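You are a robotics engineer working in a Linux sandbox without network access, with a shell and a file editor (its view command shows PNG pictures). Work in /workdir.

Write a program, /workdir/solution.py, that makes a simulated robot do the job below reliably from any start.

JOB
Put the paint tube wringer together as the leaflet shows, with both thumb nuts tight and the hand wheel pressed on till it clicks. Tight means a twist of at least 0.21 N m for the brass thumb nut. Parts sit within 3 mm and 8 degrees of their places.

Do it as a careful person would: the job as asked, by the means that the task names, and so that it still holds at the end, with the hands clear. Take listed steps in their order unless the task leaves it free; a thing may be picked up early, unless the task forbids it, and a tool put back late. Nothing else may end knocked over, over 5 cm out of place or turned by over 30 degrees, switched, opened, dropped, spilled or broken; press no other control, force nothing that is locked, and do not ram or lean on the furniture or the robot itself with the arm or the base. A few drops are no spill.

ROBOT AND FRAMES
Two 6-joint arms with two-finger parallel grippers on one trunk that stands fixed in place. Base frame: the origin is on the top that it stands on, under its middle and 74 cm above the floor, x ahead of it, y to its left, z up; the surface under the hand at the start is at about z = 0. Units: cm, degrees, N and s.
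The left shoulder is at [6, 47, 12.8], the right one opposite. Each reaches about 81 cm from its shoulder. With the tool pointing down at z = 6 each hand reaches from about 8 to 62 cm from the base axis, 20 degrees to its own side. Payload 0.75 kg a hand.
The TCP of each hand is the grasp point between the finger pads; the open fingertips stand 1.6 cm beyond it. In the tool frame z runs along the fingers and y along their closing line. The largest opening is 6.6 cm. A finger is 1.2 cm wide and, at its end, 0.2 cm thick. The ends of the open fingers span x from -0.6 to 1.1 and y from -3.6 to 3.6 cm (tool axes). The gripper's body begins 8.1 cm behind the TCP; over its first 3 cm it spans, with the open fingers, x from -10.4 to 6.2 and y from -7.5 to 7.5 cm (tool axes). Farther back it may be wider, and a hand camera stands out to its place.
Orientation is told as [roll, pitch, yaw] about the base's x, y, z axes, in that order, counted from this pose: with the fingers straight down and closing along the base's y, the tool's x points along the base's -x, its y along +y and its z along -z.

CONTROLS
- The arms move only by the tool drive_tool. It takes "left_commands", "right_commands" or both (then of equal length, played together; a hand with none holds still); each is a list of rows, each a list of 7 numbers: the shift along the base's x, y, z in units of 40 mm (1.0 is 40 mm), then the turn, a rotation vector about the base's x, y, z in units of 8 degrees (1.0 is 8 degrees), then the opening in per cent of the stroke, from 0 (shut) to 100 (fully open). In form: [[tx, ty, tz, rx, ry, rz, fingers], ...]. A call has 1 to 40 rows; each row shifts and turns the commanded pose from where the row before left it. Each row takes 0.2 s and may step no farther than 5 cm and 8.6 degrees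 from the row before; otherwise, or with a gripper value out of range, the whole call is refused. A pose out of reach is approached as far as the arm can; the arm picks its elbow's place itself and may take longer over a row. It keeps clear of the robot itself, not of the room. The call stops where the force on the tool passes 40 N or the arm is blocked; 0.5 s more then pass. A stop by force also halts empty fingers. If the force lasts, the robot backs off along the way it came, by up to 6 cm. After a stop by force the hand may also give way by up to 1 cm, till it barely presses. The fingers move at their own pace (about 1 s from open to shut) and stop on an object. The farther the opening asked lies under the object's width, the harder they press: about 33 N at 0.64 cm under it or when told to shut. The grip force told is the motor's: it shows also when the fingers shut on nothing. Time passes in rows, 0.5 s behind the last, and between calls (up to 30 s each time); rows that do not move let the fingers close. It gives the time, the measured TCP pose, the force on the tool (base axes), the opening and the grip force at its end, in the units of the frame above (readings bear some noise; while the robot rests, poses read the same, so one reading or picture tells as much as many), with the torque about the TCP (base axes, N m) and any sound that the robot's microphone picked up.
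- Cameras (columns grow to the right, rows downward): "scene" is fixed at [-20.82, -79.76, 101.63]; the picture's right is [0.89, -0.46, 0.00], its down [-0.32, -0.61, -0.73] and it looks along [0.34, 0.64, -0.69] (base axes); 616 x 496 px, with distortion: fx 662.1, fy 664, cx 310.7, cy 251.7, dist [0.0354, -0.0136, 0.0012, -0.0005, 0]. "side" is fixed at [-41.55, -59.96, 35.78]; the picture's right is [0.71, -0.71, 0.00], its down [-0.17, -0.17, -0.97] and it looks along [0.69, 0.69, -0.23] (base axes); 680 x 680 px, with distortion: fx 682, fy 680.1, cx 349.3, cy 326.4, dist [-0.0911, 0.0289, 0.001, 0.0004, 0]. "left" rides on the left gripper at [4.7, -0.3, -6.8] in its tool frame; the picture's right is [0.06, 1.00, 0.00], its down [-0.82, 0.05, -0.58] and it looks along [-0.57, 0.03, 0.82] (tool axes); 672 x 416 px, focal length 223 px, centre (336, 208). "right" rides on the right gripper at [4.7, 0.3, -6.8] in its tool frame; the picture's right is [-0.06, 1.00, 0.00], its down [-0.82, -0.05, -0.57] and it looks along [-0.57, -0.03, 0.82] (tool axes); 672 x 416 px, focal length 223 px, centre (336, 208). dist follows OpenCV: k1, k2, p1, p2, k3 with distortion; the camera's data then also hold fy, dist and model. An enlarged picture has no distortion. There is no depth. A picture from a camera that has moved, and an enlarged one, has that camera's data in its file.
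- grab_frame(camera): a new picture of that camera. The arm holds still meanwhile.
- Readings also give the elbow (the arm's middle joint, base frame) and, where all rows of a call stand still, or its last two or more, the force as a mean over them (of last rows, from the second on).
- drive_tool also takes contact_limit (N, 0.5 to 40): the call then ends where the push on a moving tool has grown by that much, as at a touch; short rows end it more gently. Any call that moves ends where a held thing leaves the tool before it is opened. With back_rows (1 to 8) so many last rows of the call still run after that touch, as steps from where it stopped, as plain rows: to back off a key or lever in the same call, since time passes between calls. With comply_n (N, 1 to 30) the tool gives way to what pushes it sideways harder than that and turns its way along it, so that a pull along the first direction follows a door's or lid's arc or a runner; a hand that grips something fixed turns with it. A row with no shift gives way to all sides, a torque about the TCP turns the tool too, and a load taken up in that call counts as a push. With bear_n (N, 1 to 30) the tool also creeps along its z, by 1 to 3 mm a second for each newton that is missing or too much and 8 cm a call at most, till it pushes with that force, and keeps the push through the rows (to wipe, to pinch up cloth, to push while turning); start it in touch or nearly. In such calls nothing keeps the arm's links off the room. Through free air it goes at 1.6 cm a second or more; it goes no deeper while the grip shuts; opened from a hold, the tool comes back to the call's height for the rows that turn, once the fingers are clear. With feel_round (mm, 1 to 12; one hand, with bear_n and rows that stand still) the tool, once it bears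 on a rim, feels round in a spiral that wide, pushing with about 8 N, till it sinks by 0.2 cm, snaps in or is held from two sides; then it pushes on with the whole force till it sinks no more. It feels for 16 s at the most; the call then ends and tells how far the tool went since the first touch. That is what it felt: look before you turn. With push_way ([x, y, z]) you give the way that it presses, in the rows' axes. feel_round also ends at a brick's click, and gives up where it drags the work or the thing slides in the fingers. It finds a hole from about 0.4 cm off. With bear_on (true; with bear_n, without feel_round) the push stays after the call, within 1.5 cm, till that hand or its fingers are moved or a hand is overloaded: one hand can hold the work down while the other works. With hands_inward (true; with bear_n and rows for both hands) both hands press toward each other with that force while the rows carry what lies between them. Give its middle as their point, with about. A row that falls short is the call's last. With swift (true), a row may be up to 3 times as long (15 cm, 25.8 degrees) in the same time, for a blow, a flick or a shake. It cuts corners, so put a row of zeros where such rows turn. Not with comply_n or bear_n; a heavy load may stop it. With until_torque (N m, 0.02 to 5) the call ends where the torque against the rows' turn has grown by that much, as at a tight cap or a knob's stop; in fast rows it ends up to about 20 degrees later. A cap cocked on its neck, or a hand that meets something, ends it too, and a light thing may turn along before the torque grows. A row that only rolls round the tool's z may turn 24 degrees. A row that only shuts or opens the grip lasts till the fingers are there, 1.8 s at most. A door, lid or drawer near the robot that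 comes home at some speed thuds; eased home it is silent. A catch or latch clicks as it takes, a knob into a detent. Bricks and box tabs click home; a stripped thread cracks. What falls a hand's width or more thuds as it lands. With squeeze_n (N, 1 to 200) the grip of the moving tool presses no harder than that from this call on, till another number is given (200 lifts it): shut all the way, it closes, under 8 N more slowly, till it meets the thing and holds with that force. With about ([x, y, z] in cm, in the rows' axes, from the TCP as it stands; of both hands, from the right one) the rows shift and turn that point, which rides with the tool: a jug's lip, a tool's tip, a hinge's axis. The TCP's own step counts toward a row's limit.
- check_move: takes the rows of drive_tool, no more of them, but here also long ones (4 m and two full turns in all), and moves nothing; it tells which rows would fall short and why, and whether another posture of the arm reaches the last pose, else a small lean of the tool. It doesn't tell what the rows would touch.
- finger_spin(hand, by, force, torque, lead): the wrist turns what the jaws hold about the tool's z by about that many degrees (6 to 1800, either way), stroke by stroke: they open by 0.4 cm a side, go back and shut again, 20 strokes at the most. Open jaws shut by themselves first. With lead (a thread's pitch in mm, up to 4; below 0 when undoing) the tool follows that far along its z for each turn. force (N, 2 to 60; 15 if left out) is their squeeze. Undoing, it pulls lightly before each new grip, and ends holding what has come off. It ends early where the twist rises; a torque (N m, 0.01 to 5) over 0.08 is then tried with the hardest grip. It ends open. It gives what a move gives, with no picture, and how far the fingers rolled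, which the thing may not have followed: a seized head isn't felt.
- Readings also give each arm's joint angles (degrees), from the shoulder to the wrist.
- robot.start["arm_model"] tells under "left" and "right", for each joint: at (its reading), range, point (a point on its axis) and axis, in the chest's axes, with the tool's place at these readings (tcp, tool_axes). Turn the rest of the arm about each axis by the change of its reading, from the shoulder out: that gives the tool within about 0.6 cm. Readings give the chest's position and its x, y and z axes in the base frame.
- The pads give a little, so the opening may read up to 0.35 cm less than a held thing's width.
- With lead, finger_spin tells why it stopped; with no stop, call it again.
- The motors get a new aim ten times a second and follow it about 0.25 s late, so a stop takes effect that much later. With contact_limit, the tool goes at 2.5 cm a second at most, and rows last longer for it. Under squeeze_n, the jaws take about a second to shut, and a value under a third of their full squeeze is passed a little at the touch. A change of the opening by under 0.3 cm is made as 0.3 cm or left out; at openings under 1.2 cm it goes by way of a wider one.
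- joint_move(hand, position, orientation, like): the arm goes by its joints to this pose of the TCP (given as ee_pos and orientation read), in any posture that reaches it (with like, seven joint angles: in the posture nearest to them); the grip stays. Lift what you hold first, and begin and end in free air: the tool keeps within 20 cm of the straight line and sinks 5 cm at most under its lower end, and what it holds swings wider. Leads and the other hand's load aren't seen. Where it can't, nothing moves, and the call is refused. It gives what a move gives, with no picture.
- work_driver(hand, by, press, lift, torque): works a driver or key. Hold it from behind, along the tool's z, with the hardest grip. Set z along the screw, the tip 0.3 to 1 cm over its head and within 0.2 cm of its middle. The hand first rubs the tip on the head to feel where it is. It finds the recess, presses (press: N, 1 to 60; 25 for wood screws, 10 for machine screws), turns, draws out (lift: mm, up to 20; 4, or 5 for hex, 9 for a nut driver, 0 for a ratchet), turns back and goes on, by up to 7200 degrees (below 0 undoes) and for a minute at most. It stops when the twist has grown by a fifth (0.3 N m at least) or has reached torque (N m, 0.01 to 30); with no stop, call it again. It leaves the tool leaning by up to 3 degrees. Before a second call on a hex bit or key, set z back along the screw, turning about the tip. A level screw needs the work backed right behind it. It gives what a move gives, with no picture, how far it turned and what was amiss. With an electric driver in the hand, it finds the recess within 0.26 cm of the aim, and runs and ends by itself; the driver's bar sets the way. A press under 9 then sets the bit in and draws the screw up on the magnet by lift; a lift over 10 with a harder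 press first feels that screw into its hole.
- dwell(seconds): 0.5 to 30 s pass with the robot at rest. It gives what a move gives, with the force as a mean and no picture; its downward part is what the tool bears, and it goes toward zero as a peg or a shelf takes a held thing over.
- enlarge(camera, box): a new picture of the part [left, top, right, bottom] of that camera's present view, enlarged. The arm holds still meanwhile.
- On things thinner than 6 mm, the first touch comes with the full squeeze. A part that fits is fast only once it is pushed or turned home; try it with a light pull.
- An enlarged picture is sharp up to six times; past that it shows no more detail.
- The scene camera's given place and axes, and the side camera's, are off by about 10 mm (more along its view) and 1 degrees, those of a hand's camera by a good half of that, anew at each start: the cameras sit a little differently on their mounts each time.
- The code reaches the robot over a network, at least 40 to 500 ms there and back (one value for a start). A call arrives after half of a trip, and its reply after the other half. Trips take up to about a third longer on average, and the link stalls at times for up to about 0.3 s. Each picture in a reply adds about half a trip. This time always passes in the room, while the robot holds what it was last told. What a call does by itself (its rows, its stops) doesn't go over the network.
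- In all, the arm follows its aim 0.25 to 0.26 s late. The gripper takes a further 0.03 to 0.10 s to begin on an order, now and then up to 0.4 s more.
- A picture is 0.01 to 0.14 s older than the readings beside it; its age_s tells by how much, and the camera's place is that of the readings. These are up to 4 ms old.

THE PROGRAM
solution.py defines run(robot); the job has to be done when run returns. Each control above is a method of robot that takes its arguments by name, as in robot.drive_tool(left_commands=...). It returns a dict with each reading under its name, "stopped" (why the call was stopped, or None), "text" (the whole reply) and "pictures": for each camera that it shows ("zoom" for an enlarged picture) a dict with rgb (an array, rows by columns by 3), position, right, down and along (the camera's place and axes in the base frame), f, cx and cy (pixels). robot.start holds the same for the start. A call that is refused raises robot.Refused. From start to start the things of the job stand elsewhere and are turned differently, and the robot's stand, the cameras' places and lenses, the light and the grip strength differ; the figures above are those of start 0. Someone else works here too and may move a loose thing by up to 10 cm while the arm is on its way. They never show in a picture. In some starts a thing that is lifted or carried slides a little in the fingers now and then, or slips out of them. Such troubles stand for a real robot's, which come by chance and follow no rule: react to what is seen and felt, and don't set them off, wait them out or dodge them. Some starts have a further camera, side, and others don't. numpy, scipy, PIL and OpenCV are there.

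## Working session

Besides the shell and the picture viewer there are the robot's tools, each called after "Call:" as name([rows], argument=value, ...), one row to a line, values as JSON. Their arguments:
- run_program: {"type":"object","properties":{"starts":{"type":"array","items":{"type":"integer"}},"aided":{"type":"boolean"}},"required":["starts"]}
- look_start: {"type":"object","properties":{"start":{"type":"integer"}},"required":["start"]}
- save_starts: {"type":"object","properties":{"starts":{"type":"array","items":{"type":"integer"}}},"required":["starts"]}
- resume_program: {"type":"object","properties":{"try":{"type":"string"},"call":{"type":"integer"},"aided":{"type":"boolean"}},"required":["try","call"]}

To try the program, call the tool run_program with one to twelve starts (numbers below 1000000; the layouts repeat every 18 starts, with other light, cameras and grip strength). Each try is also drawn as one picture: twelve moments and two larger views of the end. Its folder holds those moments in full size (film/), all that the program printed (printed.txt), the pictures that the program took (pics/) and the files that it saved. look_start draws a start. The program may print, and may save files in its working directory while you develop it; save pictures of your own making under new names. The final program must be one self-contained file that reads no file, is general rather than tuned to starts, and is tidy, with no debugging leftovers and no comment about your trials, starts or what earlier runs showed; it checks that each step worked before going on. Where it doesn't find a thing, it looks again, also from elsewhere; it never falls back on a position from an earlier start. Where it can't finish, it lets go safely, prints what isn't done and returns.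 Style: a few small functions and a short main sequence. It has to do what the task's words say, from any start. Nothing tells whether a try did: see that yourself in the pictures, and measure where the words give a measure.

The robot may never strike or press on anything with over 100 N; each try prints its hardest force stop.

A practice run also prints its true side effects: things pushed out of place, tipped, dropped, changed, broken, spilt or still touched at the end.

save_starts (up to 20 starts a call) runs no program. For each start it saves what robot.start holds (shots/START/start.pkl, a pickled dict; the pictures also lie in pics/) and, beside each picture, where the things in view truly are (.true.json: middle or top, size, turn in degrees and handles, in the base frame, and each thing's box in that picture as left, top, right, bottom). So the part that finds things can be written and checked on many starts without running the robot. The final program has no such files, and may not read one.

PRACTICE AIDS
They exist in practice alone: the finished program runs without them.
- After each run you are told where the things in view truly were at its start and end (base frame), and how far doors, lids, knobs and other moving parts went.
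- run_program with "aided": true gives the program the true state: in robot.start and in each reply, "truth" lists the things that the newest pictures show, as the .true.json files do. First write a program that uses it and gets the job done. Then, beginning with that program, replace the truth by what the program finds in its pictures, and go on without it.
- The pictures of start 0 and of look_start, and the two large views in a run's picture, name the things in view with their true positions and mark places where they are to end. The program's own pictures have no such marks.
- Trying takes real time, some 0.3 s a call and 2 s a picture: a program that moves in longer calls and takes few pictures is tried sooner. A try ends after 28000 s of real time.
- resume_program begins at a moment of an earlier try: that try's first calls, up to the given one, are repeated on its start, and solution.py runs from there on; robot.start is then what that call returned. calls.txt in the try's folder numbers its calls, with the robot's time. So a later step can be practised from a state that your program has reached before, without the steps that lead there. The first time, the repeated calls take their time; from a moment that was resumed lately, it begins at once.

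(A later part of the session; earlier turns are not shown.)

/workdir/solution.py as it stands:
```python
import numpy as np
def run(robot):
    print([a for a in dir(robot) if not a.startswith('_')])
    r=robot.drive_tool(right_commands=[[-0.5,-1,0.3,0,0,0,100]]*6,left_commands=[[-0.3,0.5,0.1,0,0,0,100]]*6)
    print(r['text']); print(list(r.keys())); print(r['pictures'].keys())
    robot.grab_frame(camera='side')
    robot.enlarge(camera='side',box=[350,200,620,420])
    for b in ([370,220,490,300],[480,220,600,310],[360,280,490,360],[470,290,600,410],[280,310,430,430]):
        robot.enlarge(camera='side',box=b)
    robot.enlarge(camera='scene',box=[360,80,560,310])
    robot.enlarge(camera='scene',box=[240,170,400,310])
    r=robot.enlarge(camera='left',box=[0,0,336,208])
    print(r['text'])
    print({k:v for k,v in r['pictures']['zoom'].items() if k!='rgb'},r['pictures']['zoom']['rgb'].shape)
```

```bash
cd /workdir; ls -R runs/002_start0; cat runs/002_start0/calls.txt
```

```text
runs/002_start0:
calls.txt
film
film.png
pics
printed.txt
solution.py

runs/002_start0/film:
00_0s.png
01_0s.png
02_0s.png
03_0s.png
04_0s.png
05_0s.png
06_3s.png
07_3s.png
08_3s.png
09_3s.png
10_3s.png
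11_3s.png

runs/002_start0/pics:
000_left.json
000_left.png
000_right.json
000_right.png
000_scene.json
000_scene.png
000_side.json
000_side.png
002_side.json
002_side.png
003_zoom.json
003_zoom.png
004_zoom.json
004_zoom.png
005_zoom.json
005_zoom.png
006_zoom.json
006_zoom.png
007_zoom.json
007_zoom.png
008_zoom.json
008_zoom.png
009_zoom.json
009_zoom.png
010_zoom.json
010_zoom.png
011_zoom.json
011_zoom.png
1 1.8 s drive_tool
2 1.9 s grab_frame
3 2.1 s enlarge
4 2.2 s enlarge
5 2.4 s enlarge
6 2.5 s enlarge
7 2.7 s enlarge
8 2.9 s enlarge
9 3.0 s enlarge
10 3.2 s enlarge
11 3.3 s enlarge
```

View /workdir/runs/002_start0/pics/003_zoom.png

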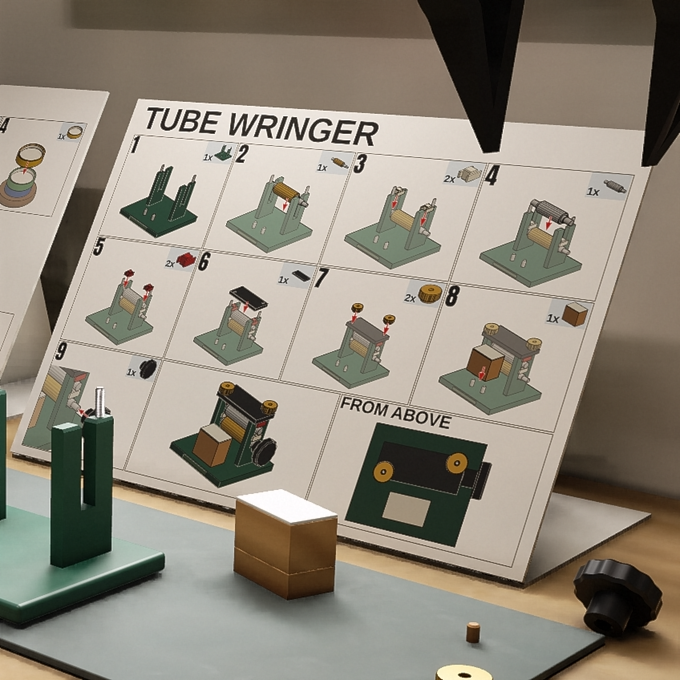

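View /workdir/runs/002_start0/pics/004_zoom.png

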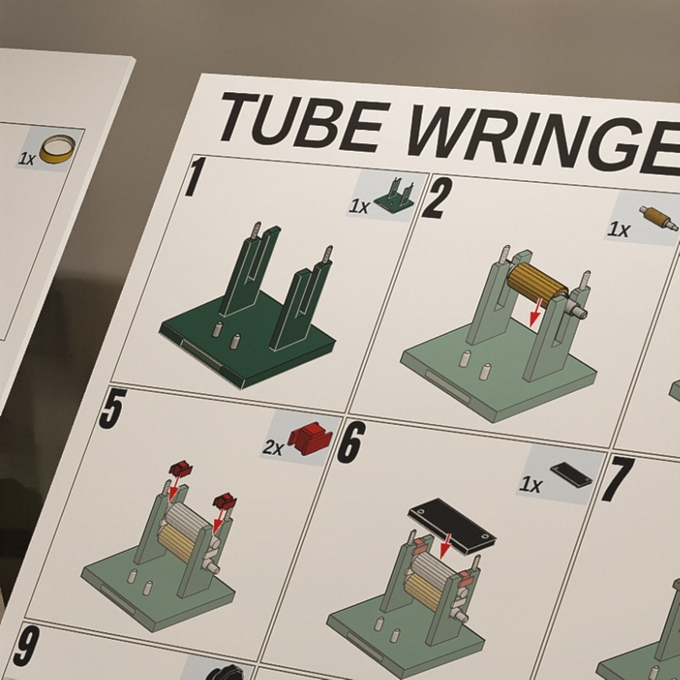

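View /workdir/runs/002_start0/pics/005_zoom.png

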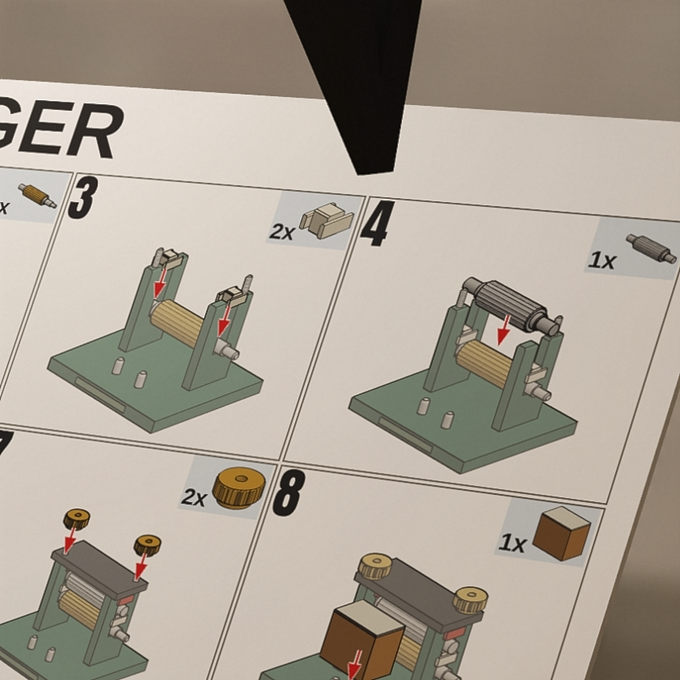

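View /workdir/runs/002_start0/pics/006_zoom.png

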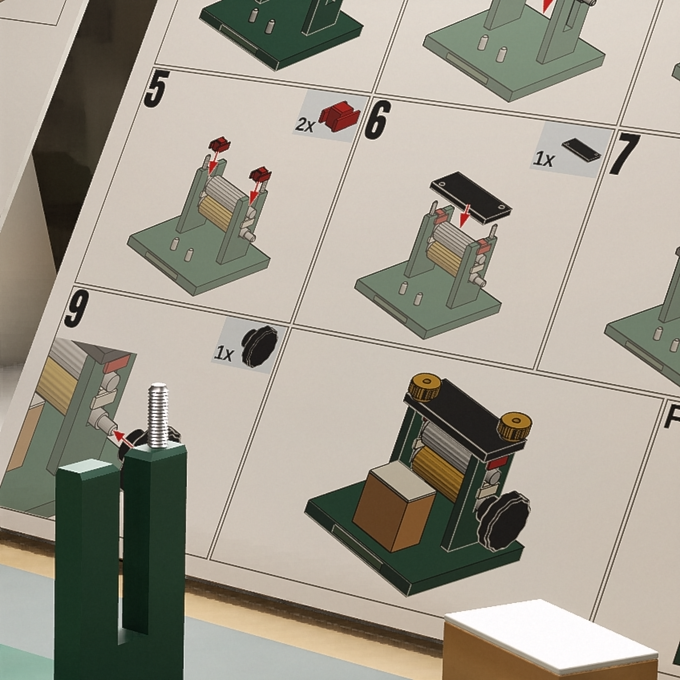

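View /workdir/runs/002_start0/pics/007_zoom.png

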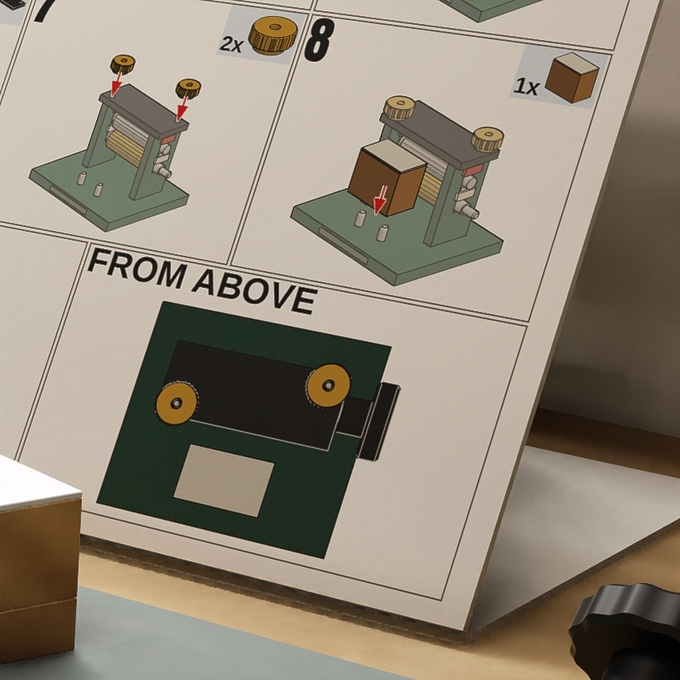

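View /workdir/runs/002_start0/pics/008_zoom.png

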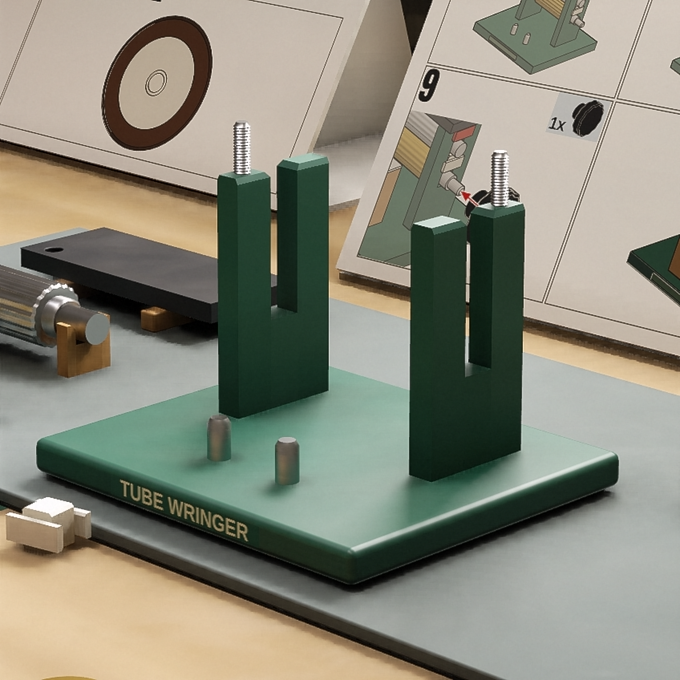

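```bash
cd /workdir; mkdir -p v; python3 -c "
import cv2,numpy as np
for cam in ['scene','right','left']:
  for k,rg in enumerate([range(0,9),range(9,18)]):
    ims=[cv2.imread(f'shots/{s}/pics/000_{cam}.png') for s in rg]
    print([i.shape for i in ims])
    h,w=ims[0].shape[:2]
    ims=[cv2.resize(i,(w,h)) for i in ims]
    cv2.imwrite(f'v/{cam}{k}.png',np.vstack([np.hstack(ims[i*3:i*3+3]) for i in range(3)]))
"; for s in 0 1 2 3 4 5; do cat shots/$s/pics/000_scene.json; echo; cat shots/$s/pics/000_right.json; echo; done
```

```text
[(496, 616, 3), (496, 616, 3), (496, 616, 3), (496, 616, 3), (496, 616, 3), (496, 616, 3), (496, 616, 3), (496, 616, 3), (496, 616, 3)]
[(496, 616, 3), (496, 616, 3), (496, 616, 3), (496, 616, 3), (496, 616, 3), (496, 616, 3), (496, 616, 3), (496, 616, 3), (496, 616, 3)]
[(416, 672, 3), (416, 672, 3), (416, 672, 3), (416, 672, 3), (416, 672, 3), (416, 672, 3), (416, 672, 3), (416, 672, 3), (416, 672, 3)]
[(416, 672, 3), (416, 672, 3), (416, 672, 3), (416, 672, 3), (416, 672, 3), (416, 672, 3), (416, 672, 3), (416, 672, 3), (416, 672, 3)]
[(416, 672, 3), (416, 672, 3), (416, 672, 3), (416, 672, 3), (416, 672, 3), (416, 672, 3), (416, 672, 3), (416, 672, 3), (416, 672, 3)]
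[(416, 672, 3), (416, 672, 3), (416, 672, 3), (416, 672, 3), (416, 672, 3), (416, 672, 3), (416, 672, 3), (416, 672, 3), (416, 672, 3)]
{"position": [-20.82, -79.76, 101.63], "right": [0.8867, -0.4623, 0.0], "down": [-0.3174, -0.6088, -0.727], "along": [0.3361, 0.6447, -0.6866], "f": 662.1, "cx": 310.7, "cy": 251.7, "fy": 664.0, "dist": [0.0354, -0.0136, 0.0012, -0.0005, 0], "model": "radial", "age_s": 0.037}
{"position": [30.37, -4.41, 29.67], "right": [0.0608, 0.9981, -0.0141], "down": [0.8214, -0.042, 0.5688], "along": [0.5671, -0.0462, -0.8224], "f": 222.6, "cx": 336.0, "cy": 208.0, "age_s": 0.033}
{"position": [-22.02, -80.56, 90.67], "right": [0.8872, -0.4614, 0.0], "down": [-0.2961, -0.5692, -0.767], "along": [0.3539, 0.6805, -0.6416], "f": 662.1, "cx": 310.7, "cy": 251.7, "fy": 664.0, "dist": [0.0354, -0.0136, 0.0012, -0.0005, 0], "model": "radial", "age_s": 0.023}
{"position": [24.19, -2.52, 29.82], "right": [0.0566, 0.9983, -0.0115], "down": [0.8199, -0.0399, 0.5711], "along": [0.5697, -0.0418, -0.8208], "f": 222.6, "cx": 336.0, "cy": 208.0, "age_s": 0.042}
{"position": [-4.21, 44.19, 86.7], "right": [-0.9504, -0.3112, 0.0], "down": [-0.2616, 0.7991, -0.5413], "along": [0.1684, -0.5144, -0.8408], "f": 619.4, "cx": 310.7, "cy": 251.7, "fy": 621.2, "dist": [0.0354, -0.0136, 0.0012, -0.0005, 0], "model": "radial", "age_s": 0.091}
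{"position": [29.06, -10.12, 29.88], "right": [0.0574, 0.9983, -0.0093], "down": [0.8202, -0.0418, 0.5705], "along": [0.5692, -0.0404, -0.8213], "f": 222.6, "cx": 336.0, "cy": 208.0, "age_s": 0.065}
{"position": [-39.54, 58.88, 103.88], "right": [-0.6857, -0.7279, 0.0], "down": [-0.5418, 0.5105, -0.6677], "along": [0.486, -0.4579, -0.7444], "f": 662.1, "cx": 310.7, "cy": 251.7, "fy": 664.0, "dist": [0.0354, -0.0136, 0.0012, -0.0005, 0], "model": "radial", "age_s": 0.068}
{"position": [28.58, -11.89, 29.88], "right": [0.0582, 0.9983, -0.0108], "down": [0.8219, -0.0418, 0.5681], "along": [0.5667, -0.042, -0.8228], "f": 222.6, "cx": 336.0, "cy": 208.0, "age_s": 0.051}
{"position": [-37.41, -89.07, 77.85], "right": [0.8265, -0.5629, 0.0], "down": [-0.2831, -0.4156, -0.8643], "along": [0.4866, 0.7144, -0.5029], "f": 662.1, "cx": 310.7, "cy": 251.7, "fy": 664.0, "dist": [0.0354, -0.0136, 0.0012, -0.0005, 0], "model": "radial", "age_s": 0.02}
{"position": [30.16, -6.7, 29.77], "right": [0.0572, 0.9983, -0.0122], "down": [0.8215, -0.0402, 0.5689], "along": [0.5674, -0.0426, -0.8224], "f": 222.6, "cx": 336.0, "cy": 208.0, "age_s": 0.042}
{"position": [-32.94, -58.84, 59.55], "right": [0.7598, -0.6501, 0.0], "down": [-0.3377, -0.3946, -0.8545], "along": [0.5556, 0.6493, -0.5194], "f": 644.3, "cx": 310.7, "cy": 251.7, "fy": 646.2, "dist": [0.0354, -0.0136, 0.0012, -0.0005, 0], "model": "radial", "age_s": 0.063}
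{"position": [28.3, -12.78, 29.85], "right": [0.0565, 0.9983, -0.0115], "down": [0.8235, -0.04, 0.566], "along": [0.5646, -0.0414, -0.8243], "f": 222.6, "cx": 336.0, "cy": 208.0, "age_s": 0.042}
```

View /workdir/v/scene0.png

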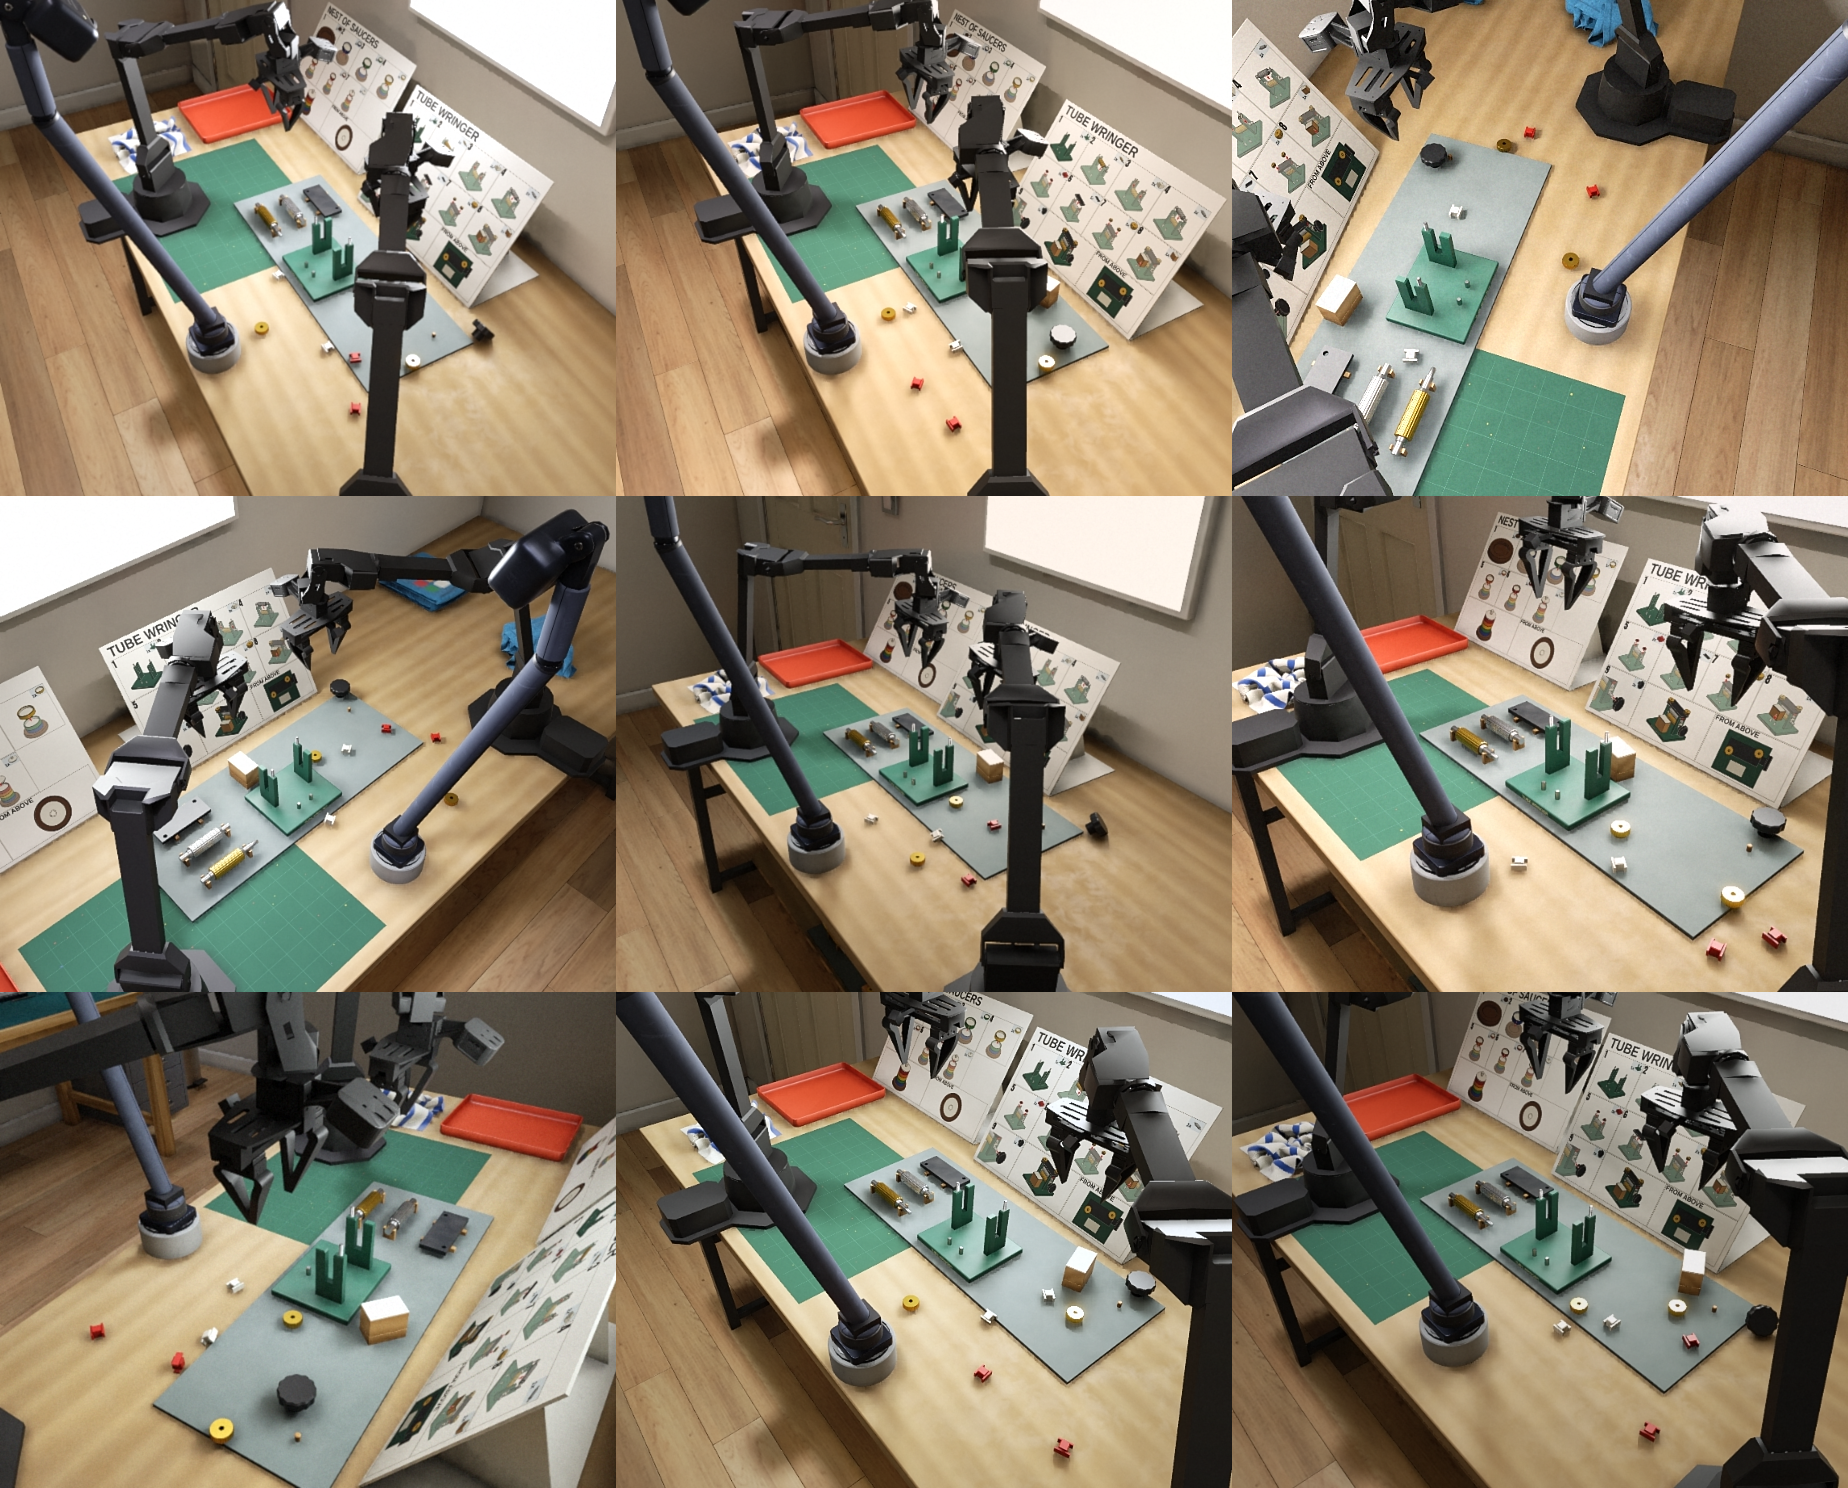

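View /workdir/v/scene1.png

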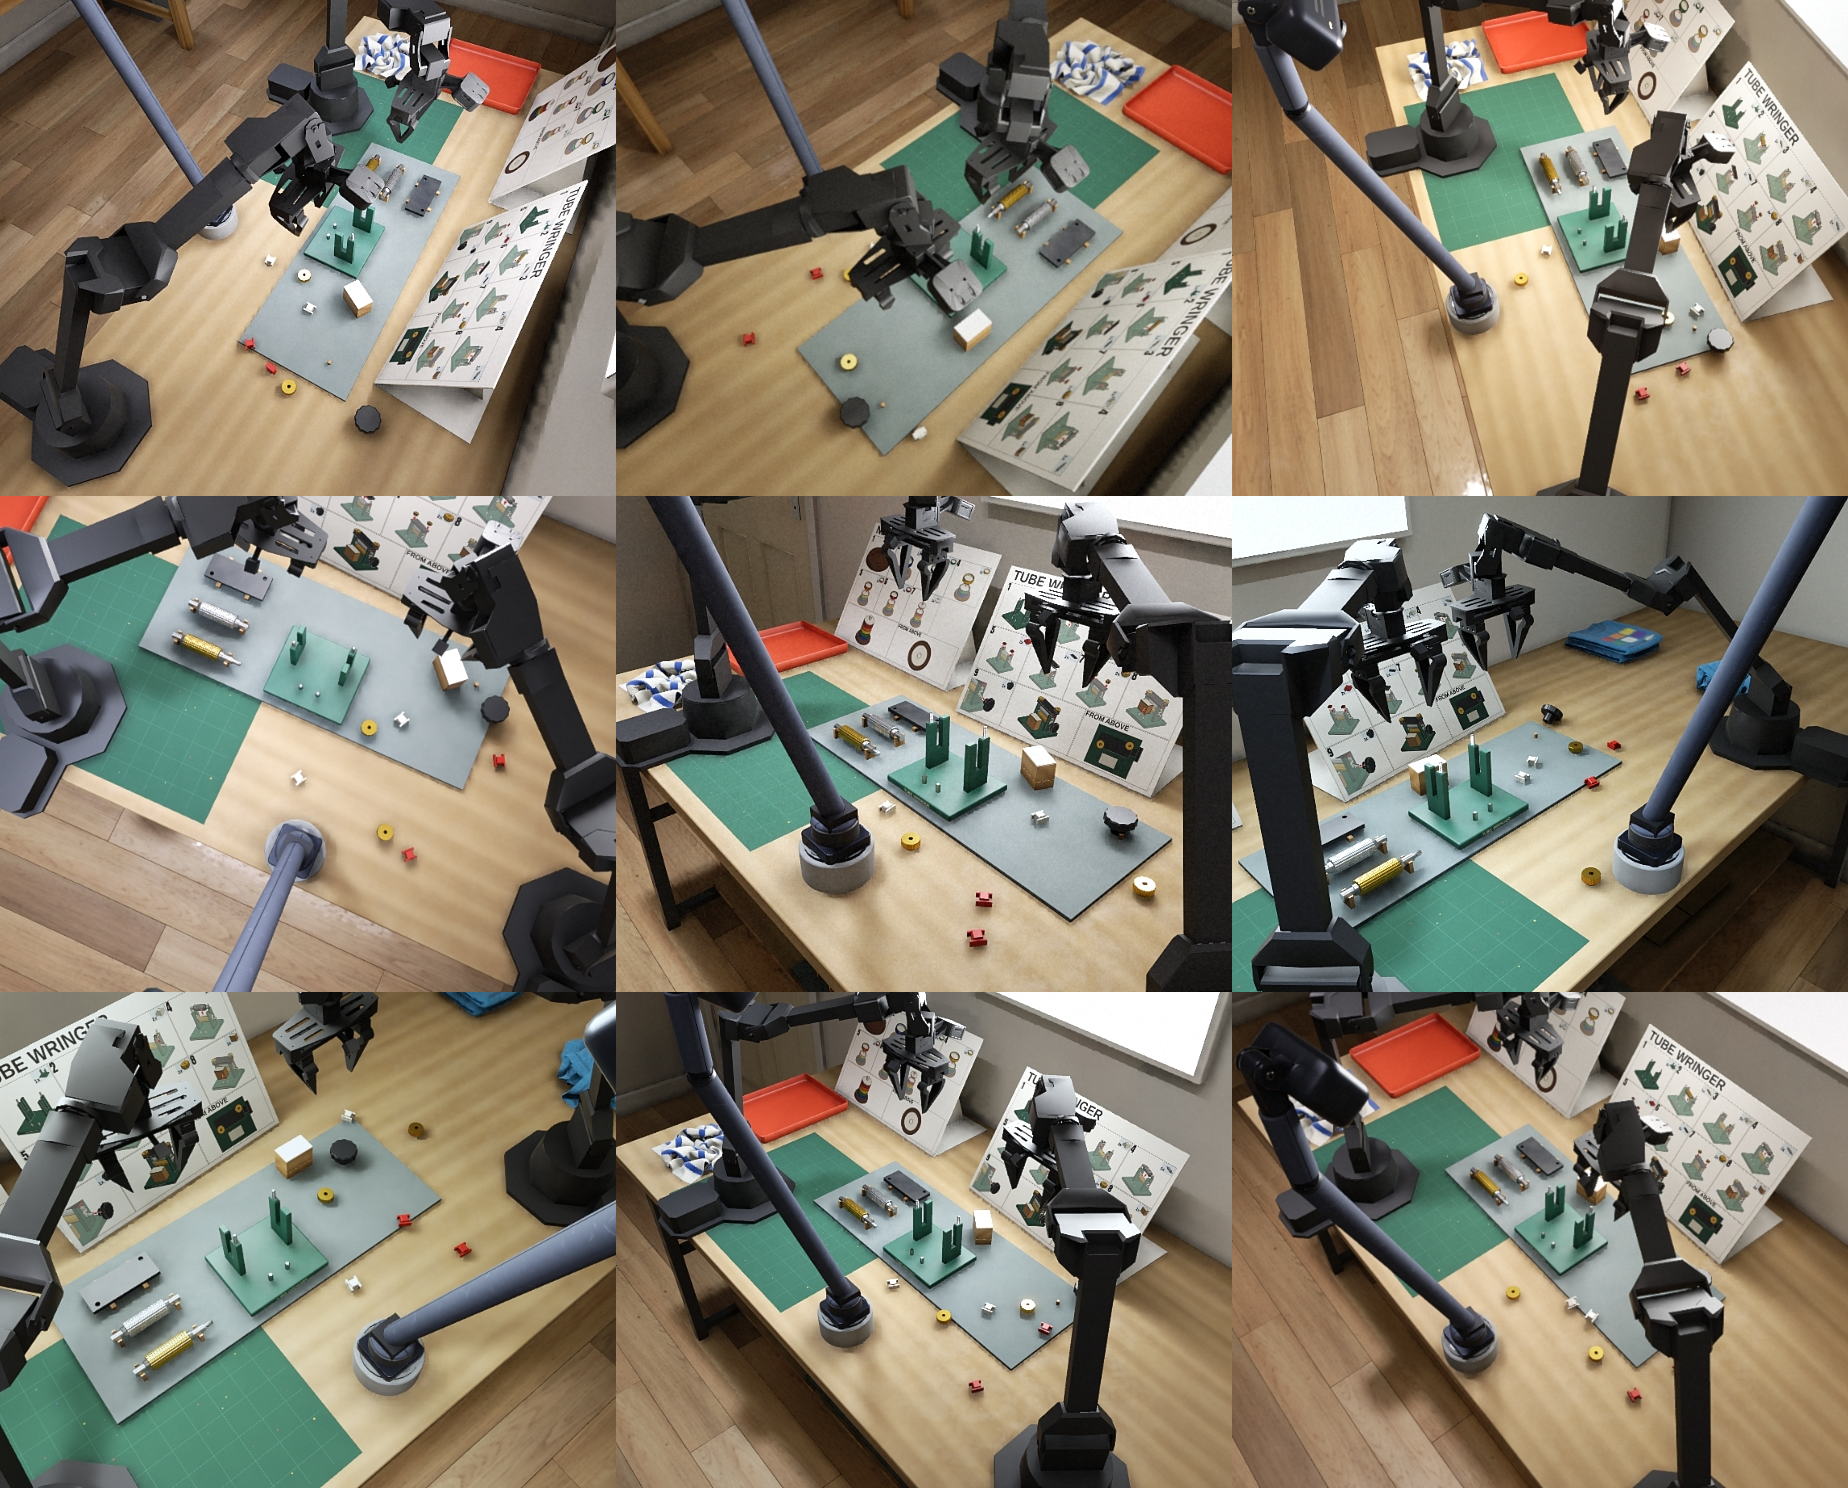

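View /workdir/v/left0.png

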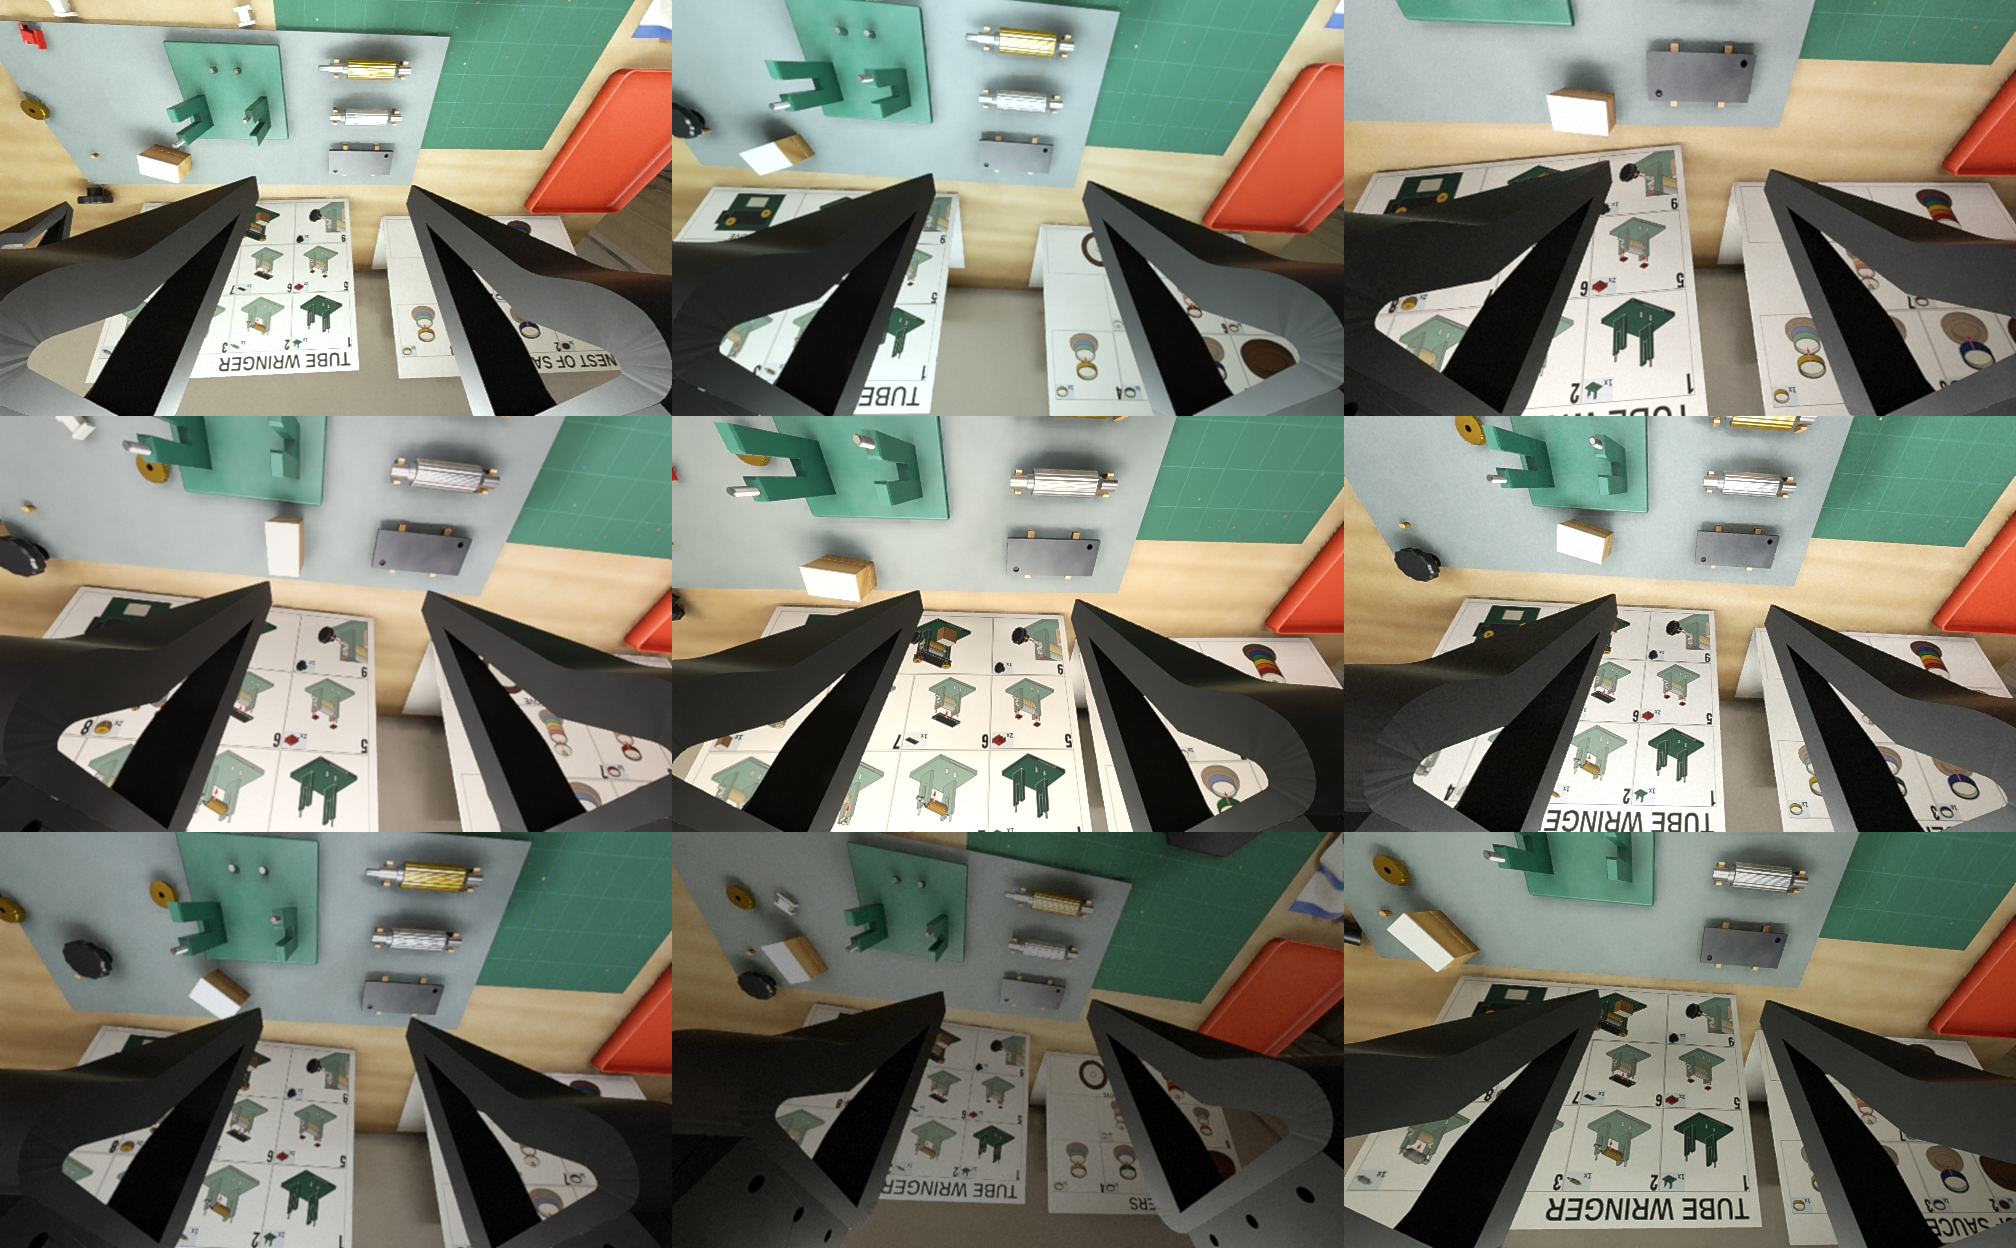

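```bash
cd /workdir; mkdir -p dev; cat > dev/base0.py <<'E'
import numpy as np
from scipy.spatial.transform import Rotation as Rot
R0=np.diag([-1.,1,-1])
def ori(roll=0,pitch=0,yaw=0):
    return Rot.from_euler('xyz',[roll,pitch,yaw],degrees=True).as_matrix()@R0
class Arm:
    def __init__(s,robot,name):
        s.robot=robot; s.name=name; s.r=robot.start; s.grip=100
        s.cp,s.cR=s.pose()
    def pose(s):
        return np.array(s.r[s.name+'_ee_pos']),ori(*s.r[s.name+'_orientation'])
    def go(s,p,R=None,grip=None,step=3.5,extra=0,**kw):
        R=s.cR if R is None else R
        if grip is not None: s.grip=grip
        d=np.array(p,float)-s.cp; w=Rot.from_matrix(R@s.cR.T).as_rotvec(degrees=True)
        n=int(max(1,np.ceil(np.linalg.norm(d)/step),np.ceil(np.linalg.norm(w)/8)))
        rows=[list(d/n/4)+list(w/n/8)+[s.grip]]*n+[[0]*6+[s.grip]]*extra
        s.r=s.robot.drive_tool(**{s.name+'_commands':rows},**kw)
        s.cp,s.cR=np.array(p,float),R
        q,Q=s.pose()
        print(s.name,'cmd',np.round(s.cp,2),'err',np.round(q-s.cp,2),np.round(Rot.from_matrix(Q@s.cR.T).as_rotvec(degrees=True),1),'F',s.r[s.name+'_contact_force'],s.r[s.name+'_width'],s.r['stopped'],s.r['clock'])
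        return s.r
    def zoom(s,pt=None,k=3):
        if k==1: return s.robot.grab_frame(camera=s.name)
        p,R=s.pose()
        sg=1 if s.name=='left' else -1
        c=p+R@np.array([4.7,-.3*sg,-6.8]); ax=R@np.array([[.06*sg,1,0],[-.82,.05*sg,-.58],[-.57,.03*sg,.82]]).T
        v=ax.T@(np.array(pt)-c); u=np.array([336,208])+222.6*v[:2]/v[2]
        w,h=336/k,208/k
        u=np.clip(u,[w,h],[672-w,416-h])
        return s.robot.enlarge(camera=s.name,box=[int(u[0]-w),int(u[1]-h),int(u[0]+w),int(u[1]+h)])
E
cat dev/base0.py > solution.py; cat >> solution.py <<'E'
def run(robot):
    import time
    L,R=Arm(robot,'left'),Arm(robot,'right')
    L.go([20,35,25],ori())
    R.go([20,-15,20],ori())
    t=time.time()
    for p,yaw,k in (([22.6,-14.8,1.3],0,6),([19.5,-9.8,.7],0,6),([31.5,-20.9,1.3],0,6),([47,-21.3,1.7],0,4),([47,-21.3,1.7],90,4),([39.4,-4.3,3],0,3)):
        R.go([p[0],p[1],12],ori(yaw=yaw)); R.go([p[0],p[1],p[2]*2+3],ori(yaw=yaw))
        R.zoom(p,k); R.go([p[0],p[1],12])
        print(time.time()-t)
    R.go([25,-5,18],ori())
    R.go([29,9,16],ori()); R.zoom(k=1); R.zoom([31,9,8],2)
    R.go([31,4,16],ori(yaw=90)); R.zoom(k=1); R.zoom([31,9,8],2)
    R.go([25,-20,20],ori())
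    for p,yaw,k in (([25,28.2,2.4],0,2.5),([31.5,29,2.4],0,2.5),([39.5,29,1.8],0,2.5),([25,22,2.4],90,5)):
        L.go([p[0],p[1],8],ori(yaw=yaw)); L.zoom(p,k)
    print(time.time()-t)
E
```

```text
(no output)
```

Call:
run_program(starts=[0], aided=true)

```text
start 0: the program ran to its end; ended at 46 s after 42 calls; force stops 0; side effects: none; picture: runs/003_start0/film.png
truly, at the start (base frame, cm): brass roller middle [25.0, 28.2, 2.4], turned -54.0 degrees; steel roller middle [31.5, 29.0, 2.4], turned -55.0 degrees; white spacer block middle [19.7, 12.4, 0.7], turned 11.0 degrees; red pressure block middle [22.6, -14.8, 1.3], turned -112.0 degrees; white spacer block middle [19.5, -9.8, 0.7], turned -176.0 degrees; red pressure block middle [17.2, -24.1, 0.7], turned 146.0 degrees; bridge plate middle [39.5, 29.0, 1.8], turned -90.0 degrees; tube bed middle [39.4, -4.3, 3.0], turned -109.0 degrees; brass thumb nut middle [10.3, 0.6, 0.7], turned -158.0 degrees; brass thumb nut middle [31.5, -20.9, 1.3], turned 115.0 degrees; hand wheel middle [47.0, -21.3, 1.7], turned 150.0 degrees; wringer frame middle [29.0, 9.0, 6.5], turned -90.0 degrees; wringer board middle [33.0, 9.0, 1.3], turned -90.0 degrees; wringer leaflet middle [58.6, 6.8, 13.3], turned -88.0 degrees
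truly, at the end (base frame, cm): brass roller middle [25.0, 28.2, 2.4], turned -54.0 degrees; steel roller middle [31.5, 29.0, 2.4], turned -55.0 degrees; white spacer block middle [19.7, 12.4, 0.7], turned 11.0 degrees; red pressure block middle [22.6, -14.8, 1.3], turned -112.0 degrees; white spacer block middle [19.5, -9.8, 0.7], turned -176.0 degrees; red pressure block middle [17.2, -24.1, 0.7], turned 146.0 degrees; bridge plate middle [39.5, 29.0, 1.8], turned -90.0 degrees; tube bed middle [39.4, -4.3, 3.0], turned -109.0 degrees; brass thumb nut middle [10.3, 0.6, 0.7], turned -158.0 degrees; brass thumb nut middle [31.5, -20.9, 1.3], turned 115.0 degrees; hand wheel middle [47.0, -21.3, 1.7], turned 150.0 degrees; wringer frame middle [29.0, 9.0, 6.5], turned -90.0 degrees; wringer board middle [33.0, 9.0, 1.3], turned -90.0 degrees; wringer leaflet middle [58.6, 6.8, 13.3], turned -88.0 degrees; sap green whole pan middle [23.3, 29.5, -32.8], turned 0.0 degrees; turquoise whole pan middle [17.1, 29.5, -32.8], turned 5.0 degrees

5.9974894523620605
right cmd [19.5 -9.8 12. ] err [-0.03 -0.5   0.46] [ 0.5 -0.4  0.1] F [-3.3, -9.2, -3.3] 6.59 None 7.9
right cmd [19.5 -9.8  4.4] err [ 0.04 -0.14  1.18] [ 1.  -0.6  0.1] F [1.3, 2.3, 4.5] 6.59 None 9.2
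right cmd [19.5 -9.8 12. ] err [-0.1  -0.49 -0.63] [-1.1  0.2  0.1] F [0.0, -0.9, -5.4] 6.59 None 10.5
10.907391786575317
right cmd [ 31.5 -20.9  12. ] err [-0.19  0.    0.23] [-0.2  0.4  0.1] F [6.3, 7.8, 0.8] 6.59 None 12.1
right cmd [ 31.5 -20.9   5.6] err [-0.07 -0.02  1.43] [ 1.  -0.6  0.1] F [2.8, 0.4, 3.6] 6.59 None 13.1
right cmd [ 31.5 -20.9  12. ] err [-0.42 -0.35 -0.28] [-0.5  0.8  0.2] F [-1.1, -0.2, -5.4] 6.59 None 14.2
16.566372632980347
right cmd [ 47.  -21.3  12. ] err [-0.58 -0.17  0.45] [0.6 0.  0.1] F [-10.6, -6.2, -3.6] 6.59 None 15.8
right cmd [ 47.  -21.3   6.4] err [-0.18 -0.16  0.99] [ 0.9 -0.4  0.1] F [2.1, 1.2, 3.9] 6.59 None 16.8
right cmd [ 47.  -21.3  12. ] err [-0.46 -0.36 -1.43] [-0.4  1.8  0.1] F [-2.2, -0.4, -5.6] 6.59 None 18.0
21.68498158454895
right cmd [ 47.  -21.3  12. ] err [-0.28 -0.25  0.16] [ 0.1  2.2 -0.5] F [-7.0, -2.6, -1.4] 6.59 None 21.0
right cmd [ 47.  -21.3   6.4] err [-0.05 -0.2   1.02] [ 0.5  1.5 -0.4] F [2.7, 2.4, 4.5] 6.59 None 22.0
right cmd [ 47.  -21.3  12. ] err [-0.44 -0.41 -1.37] [-0.8  3.7 -0.2] F [-1.4, -1.1, -5.8] 6.59 None 23.3
29.464258670806885
right cmd [39.4 -4.3 12. ] err [-0.18 -0.4   0.3 ] [ 0.3 -0.2  0. ] F [-11.2, -13.7, -3.7] 6.59 None 26.4
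right cmd [39.4 -4.3  9. ] err [ 0.05 -0.11  0.88] [ 0.7 -0.5 -0.1] F [3.3, 3.1, 3.4] 6.59 None 27.2
right cmd [39.4 -4.3 12. ] err [-0.12 -0.34 -0.26] [-0.1  0.1 -0.1] F [-8.4, -12.1, -4.7] 6.59 None 28.1
35.96639657020569
right cmd [25. -5. 18.] err [ 0.32  0.37 -0.75] [-0.6  0.  -0.1] F [5.3, 11.8, 1.9] 6.59 None 29.7
right cmd [29.  9. 16.] err [-1.29 -4.67  0.85] [ 0.2 -0.5  0. ] F [-3.8, -8.4, -1.4] 6.59 None 31.2
right cmd [31.  4. 16.] err [-1.42 -4.58 -0.56] [-1.6  2.4 -0.4] F [4.8, 11.8, 1.8] 6.59 None 34.5
right cmd [ 25. -20.  20.] err [-1.26 -4.52  1.01] [ 0.5 -0.4  0.6] F [4.2, 5.8, 2.1] 6.59 None 37.9
left cmd [25.  28.2  8. ] err [-0.18  0.13  0.62] [-0.7 -0.5 -0. ] F [1.1, 0.2, 4.0] 6.59 None 39.7
left cmd [31.5 29.   8. ] err [-0.71  0.29  0.08] [-0.3 -0.2 -0.2] F [-6.5, 4.5, -1.4] 6.59 None 40.8
left cmd [39.5 29.   8. ] err [-0.64  0.3   0.04] [-0.2 -0.1 -0.1] F [-8.3, 4.0, -1.3] 6.59 None 42.2
left cmd [25. 22.  8.] err [ 0.01  0.22 -0.46] [ 1.9  0.3 -0.2] F [6.1, -7.7, -2.0] 6.59 None 45.3
65.3460681438446
```

```bash
cd /workdir; ls runs runs/*/pics | tail -40
```

```text
011_zoom.json
011_zoom.png

runs/003_start0/pics:
000_left.json
000_left.png
000_right.json
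000_right.png
000_scene.json
000_scene.png
000_side.json
000_side.png
006_zoom.json
006_zoom.png
010_zoom.json
010_zoom.png
015_zoom.json
015_zoom.png
019_zoom.json
019_zoom.png
024_zoom.json
024_zoom.png
029_zoom.json
029_zoom.png
034_right.json
034_right.png
035_zoom.json
035_zoom.png
037_right.json
037_right.png
038_zoom.json
038_zoom.png
042_zoom.json
042_zoom.png
045_zoom.json
045_zoom.png
047_zoom.json
047_zoom.png
049_zoom.json
049_zoom.png
```

```bash
cd /workdir; cat > dev/mont.py <<'E'
import sys,cv2,numpy as np
def mont(files,out,cols=3,scale=1.0):
    ims=[cv2.imread(f) if isinstance(f,str) else f for f in files]
    h=max(i.shape[0] for i in ims); w=max(i.shape[1] for i in ims)
    o=[]
    for f,i in zip(files,ims):
        c=np.zeros((h,w,3),np.uint8); c[:i.shape[0],:i.shape[1]]=i
        if isinstance(f,str): cv2.putText(c,f.split('/')[-1][:-4],(4,16),0,0.55,(0,255,255),2)
        o.append(c)
    while len(o)%cols: o.append(np.zeros((h,w,3),np.uint8))
    m=np.vstack([np.hstack(o[i:i+cols]) for i in range(0,len(o),cols)])
    if scale!=1: m=cv2.resize(m,None,fx=scale,fy=scale,interpolation=cv2.INTER_AREA)
    cv2.imwrite(out,m)
if __name__=='__main__':
    mont(sys.argv[4:],sys.argv[1],int(sys.argv[2]),float(sys.argv[3]))
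E
P=runs/003_start0/pics; python3 dev/mont.py v/a.png 3 1 $P/006_zoom.png $P/010_zoom.png $P/015_zoom.png $P/019_zoom.png $P/024_zoom.png $P/029_zoom.png;  python3 dev/mont.py v/b.png 3 1 $P/034_right.png $P/035_zoom.png $P/037_right.png $P/038_zoom.png $P/042_zoom.png $P/045_zoom.png $P/047_zoom.png $P/049_zoom.png
```

```text
(no output)
```

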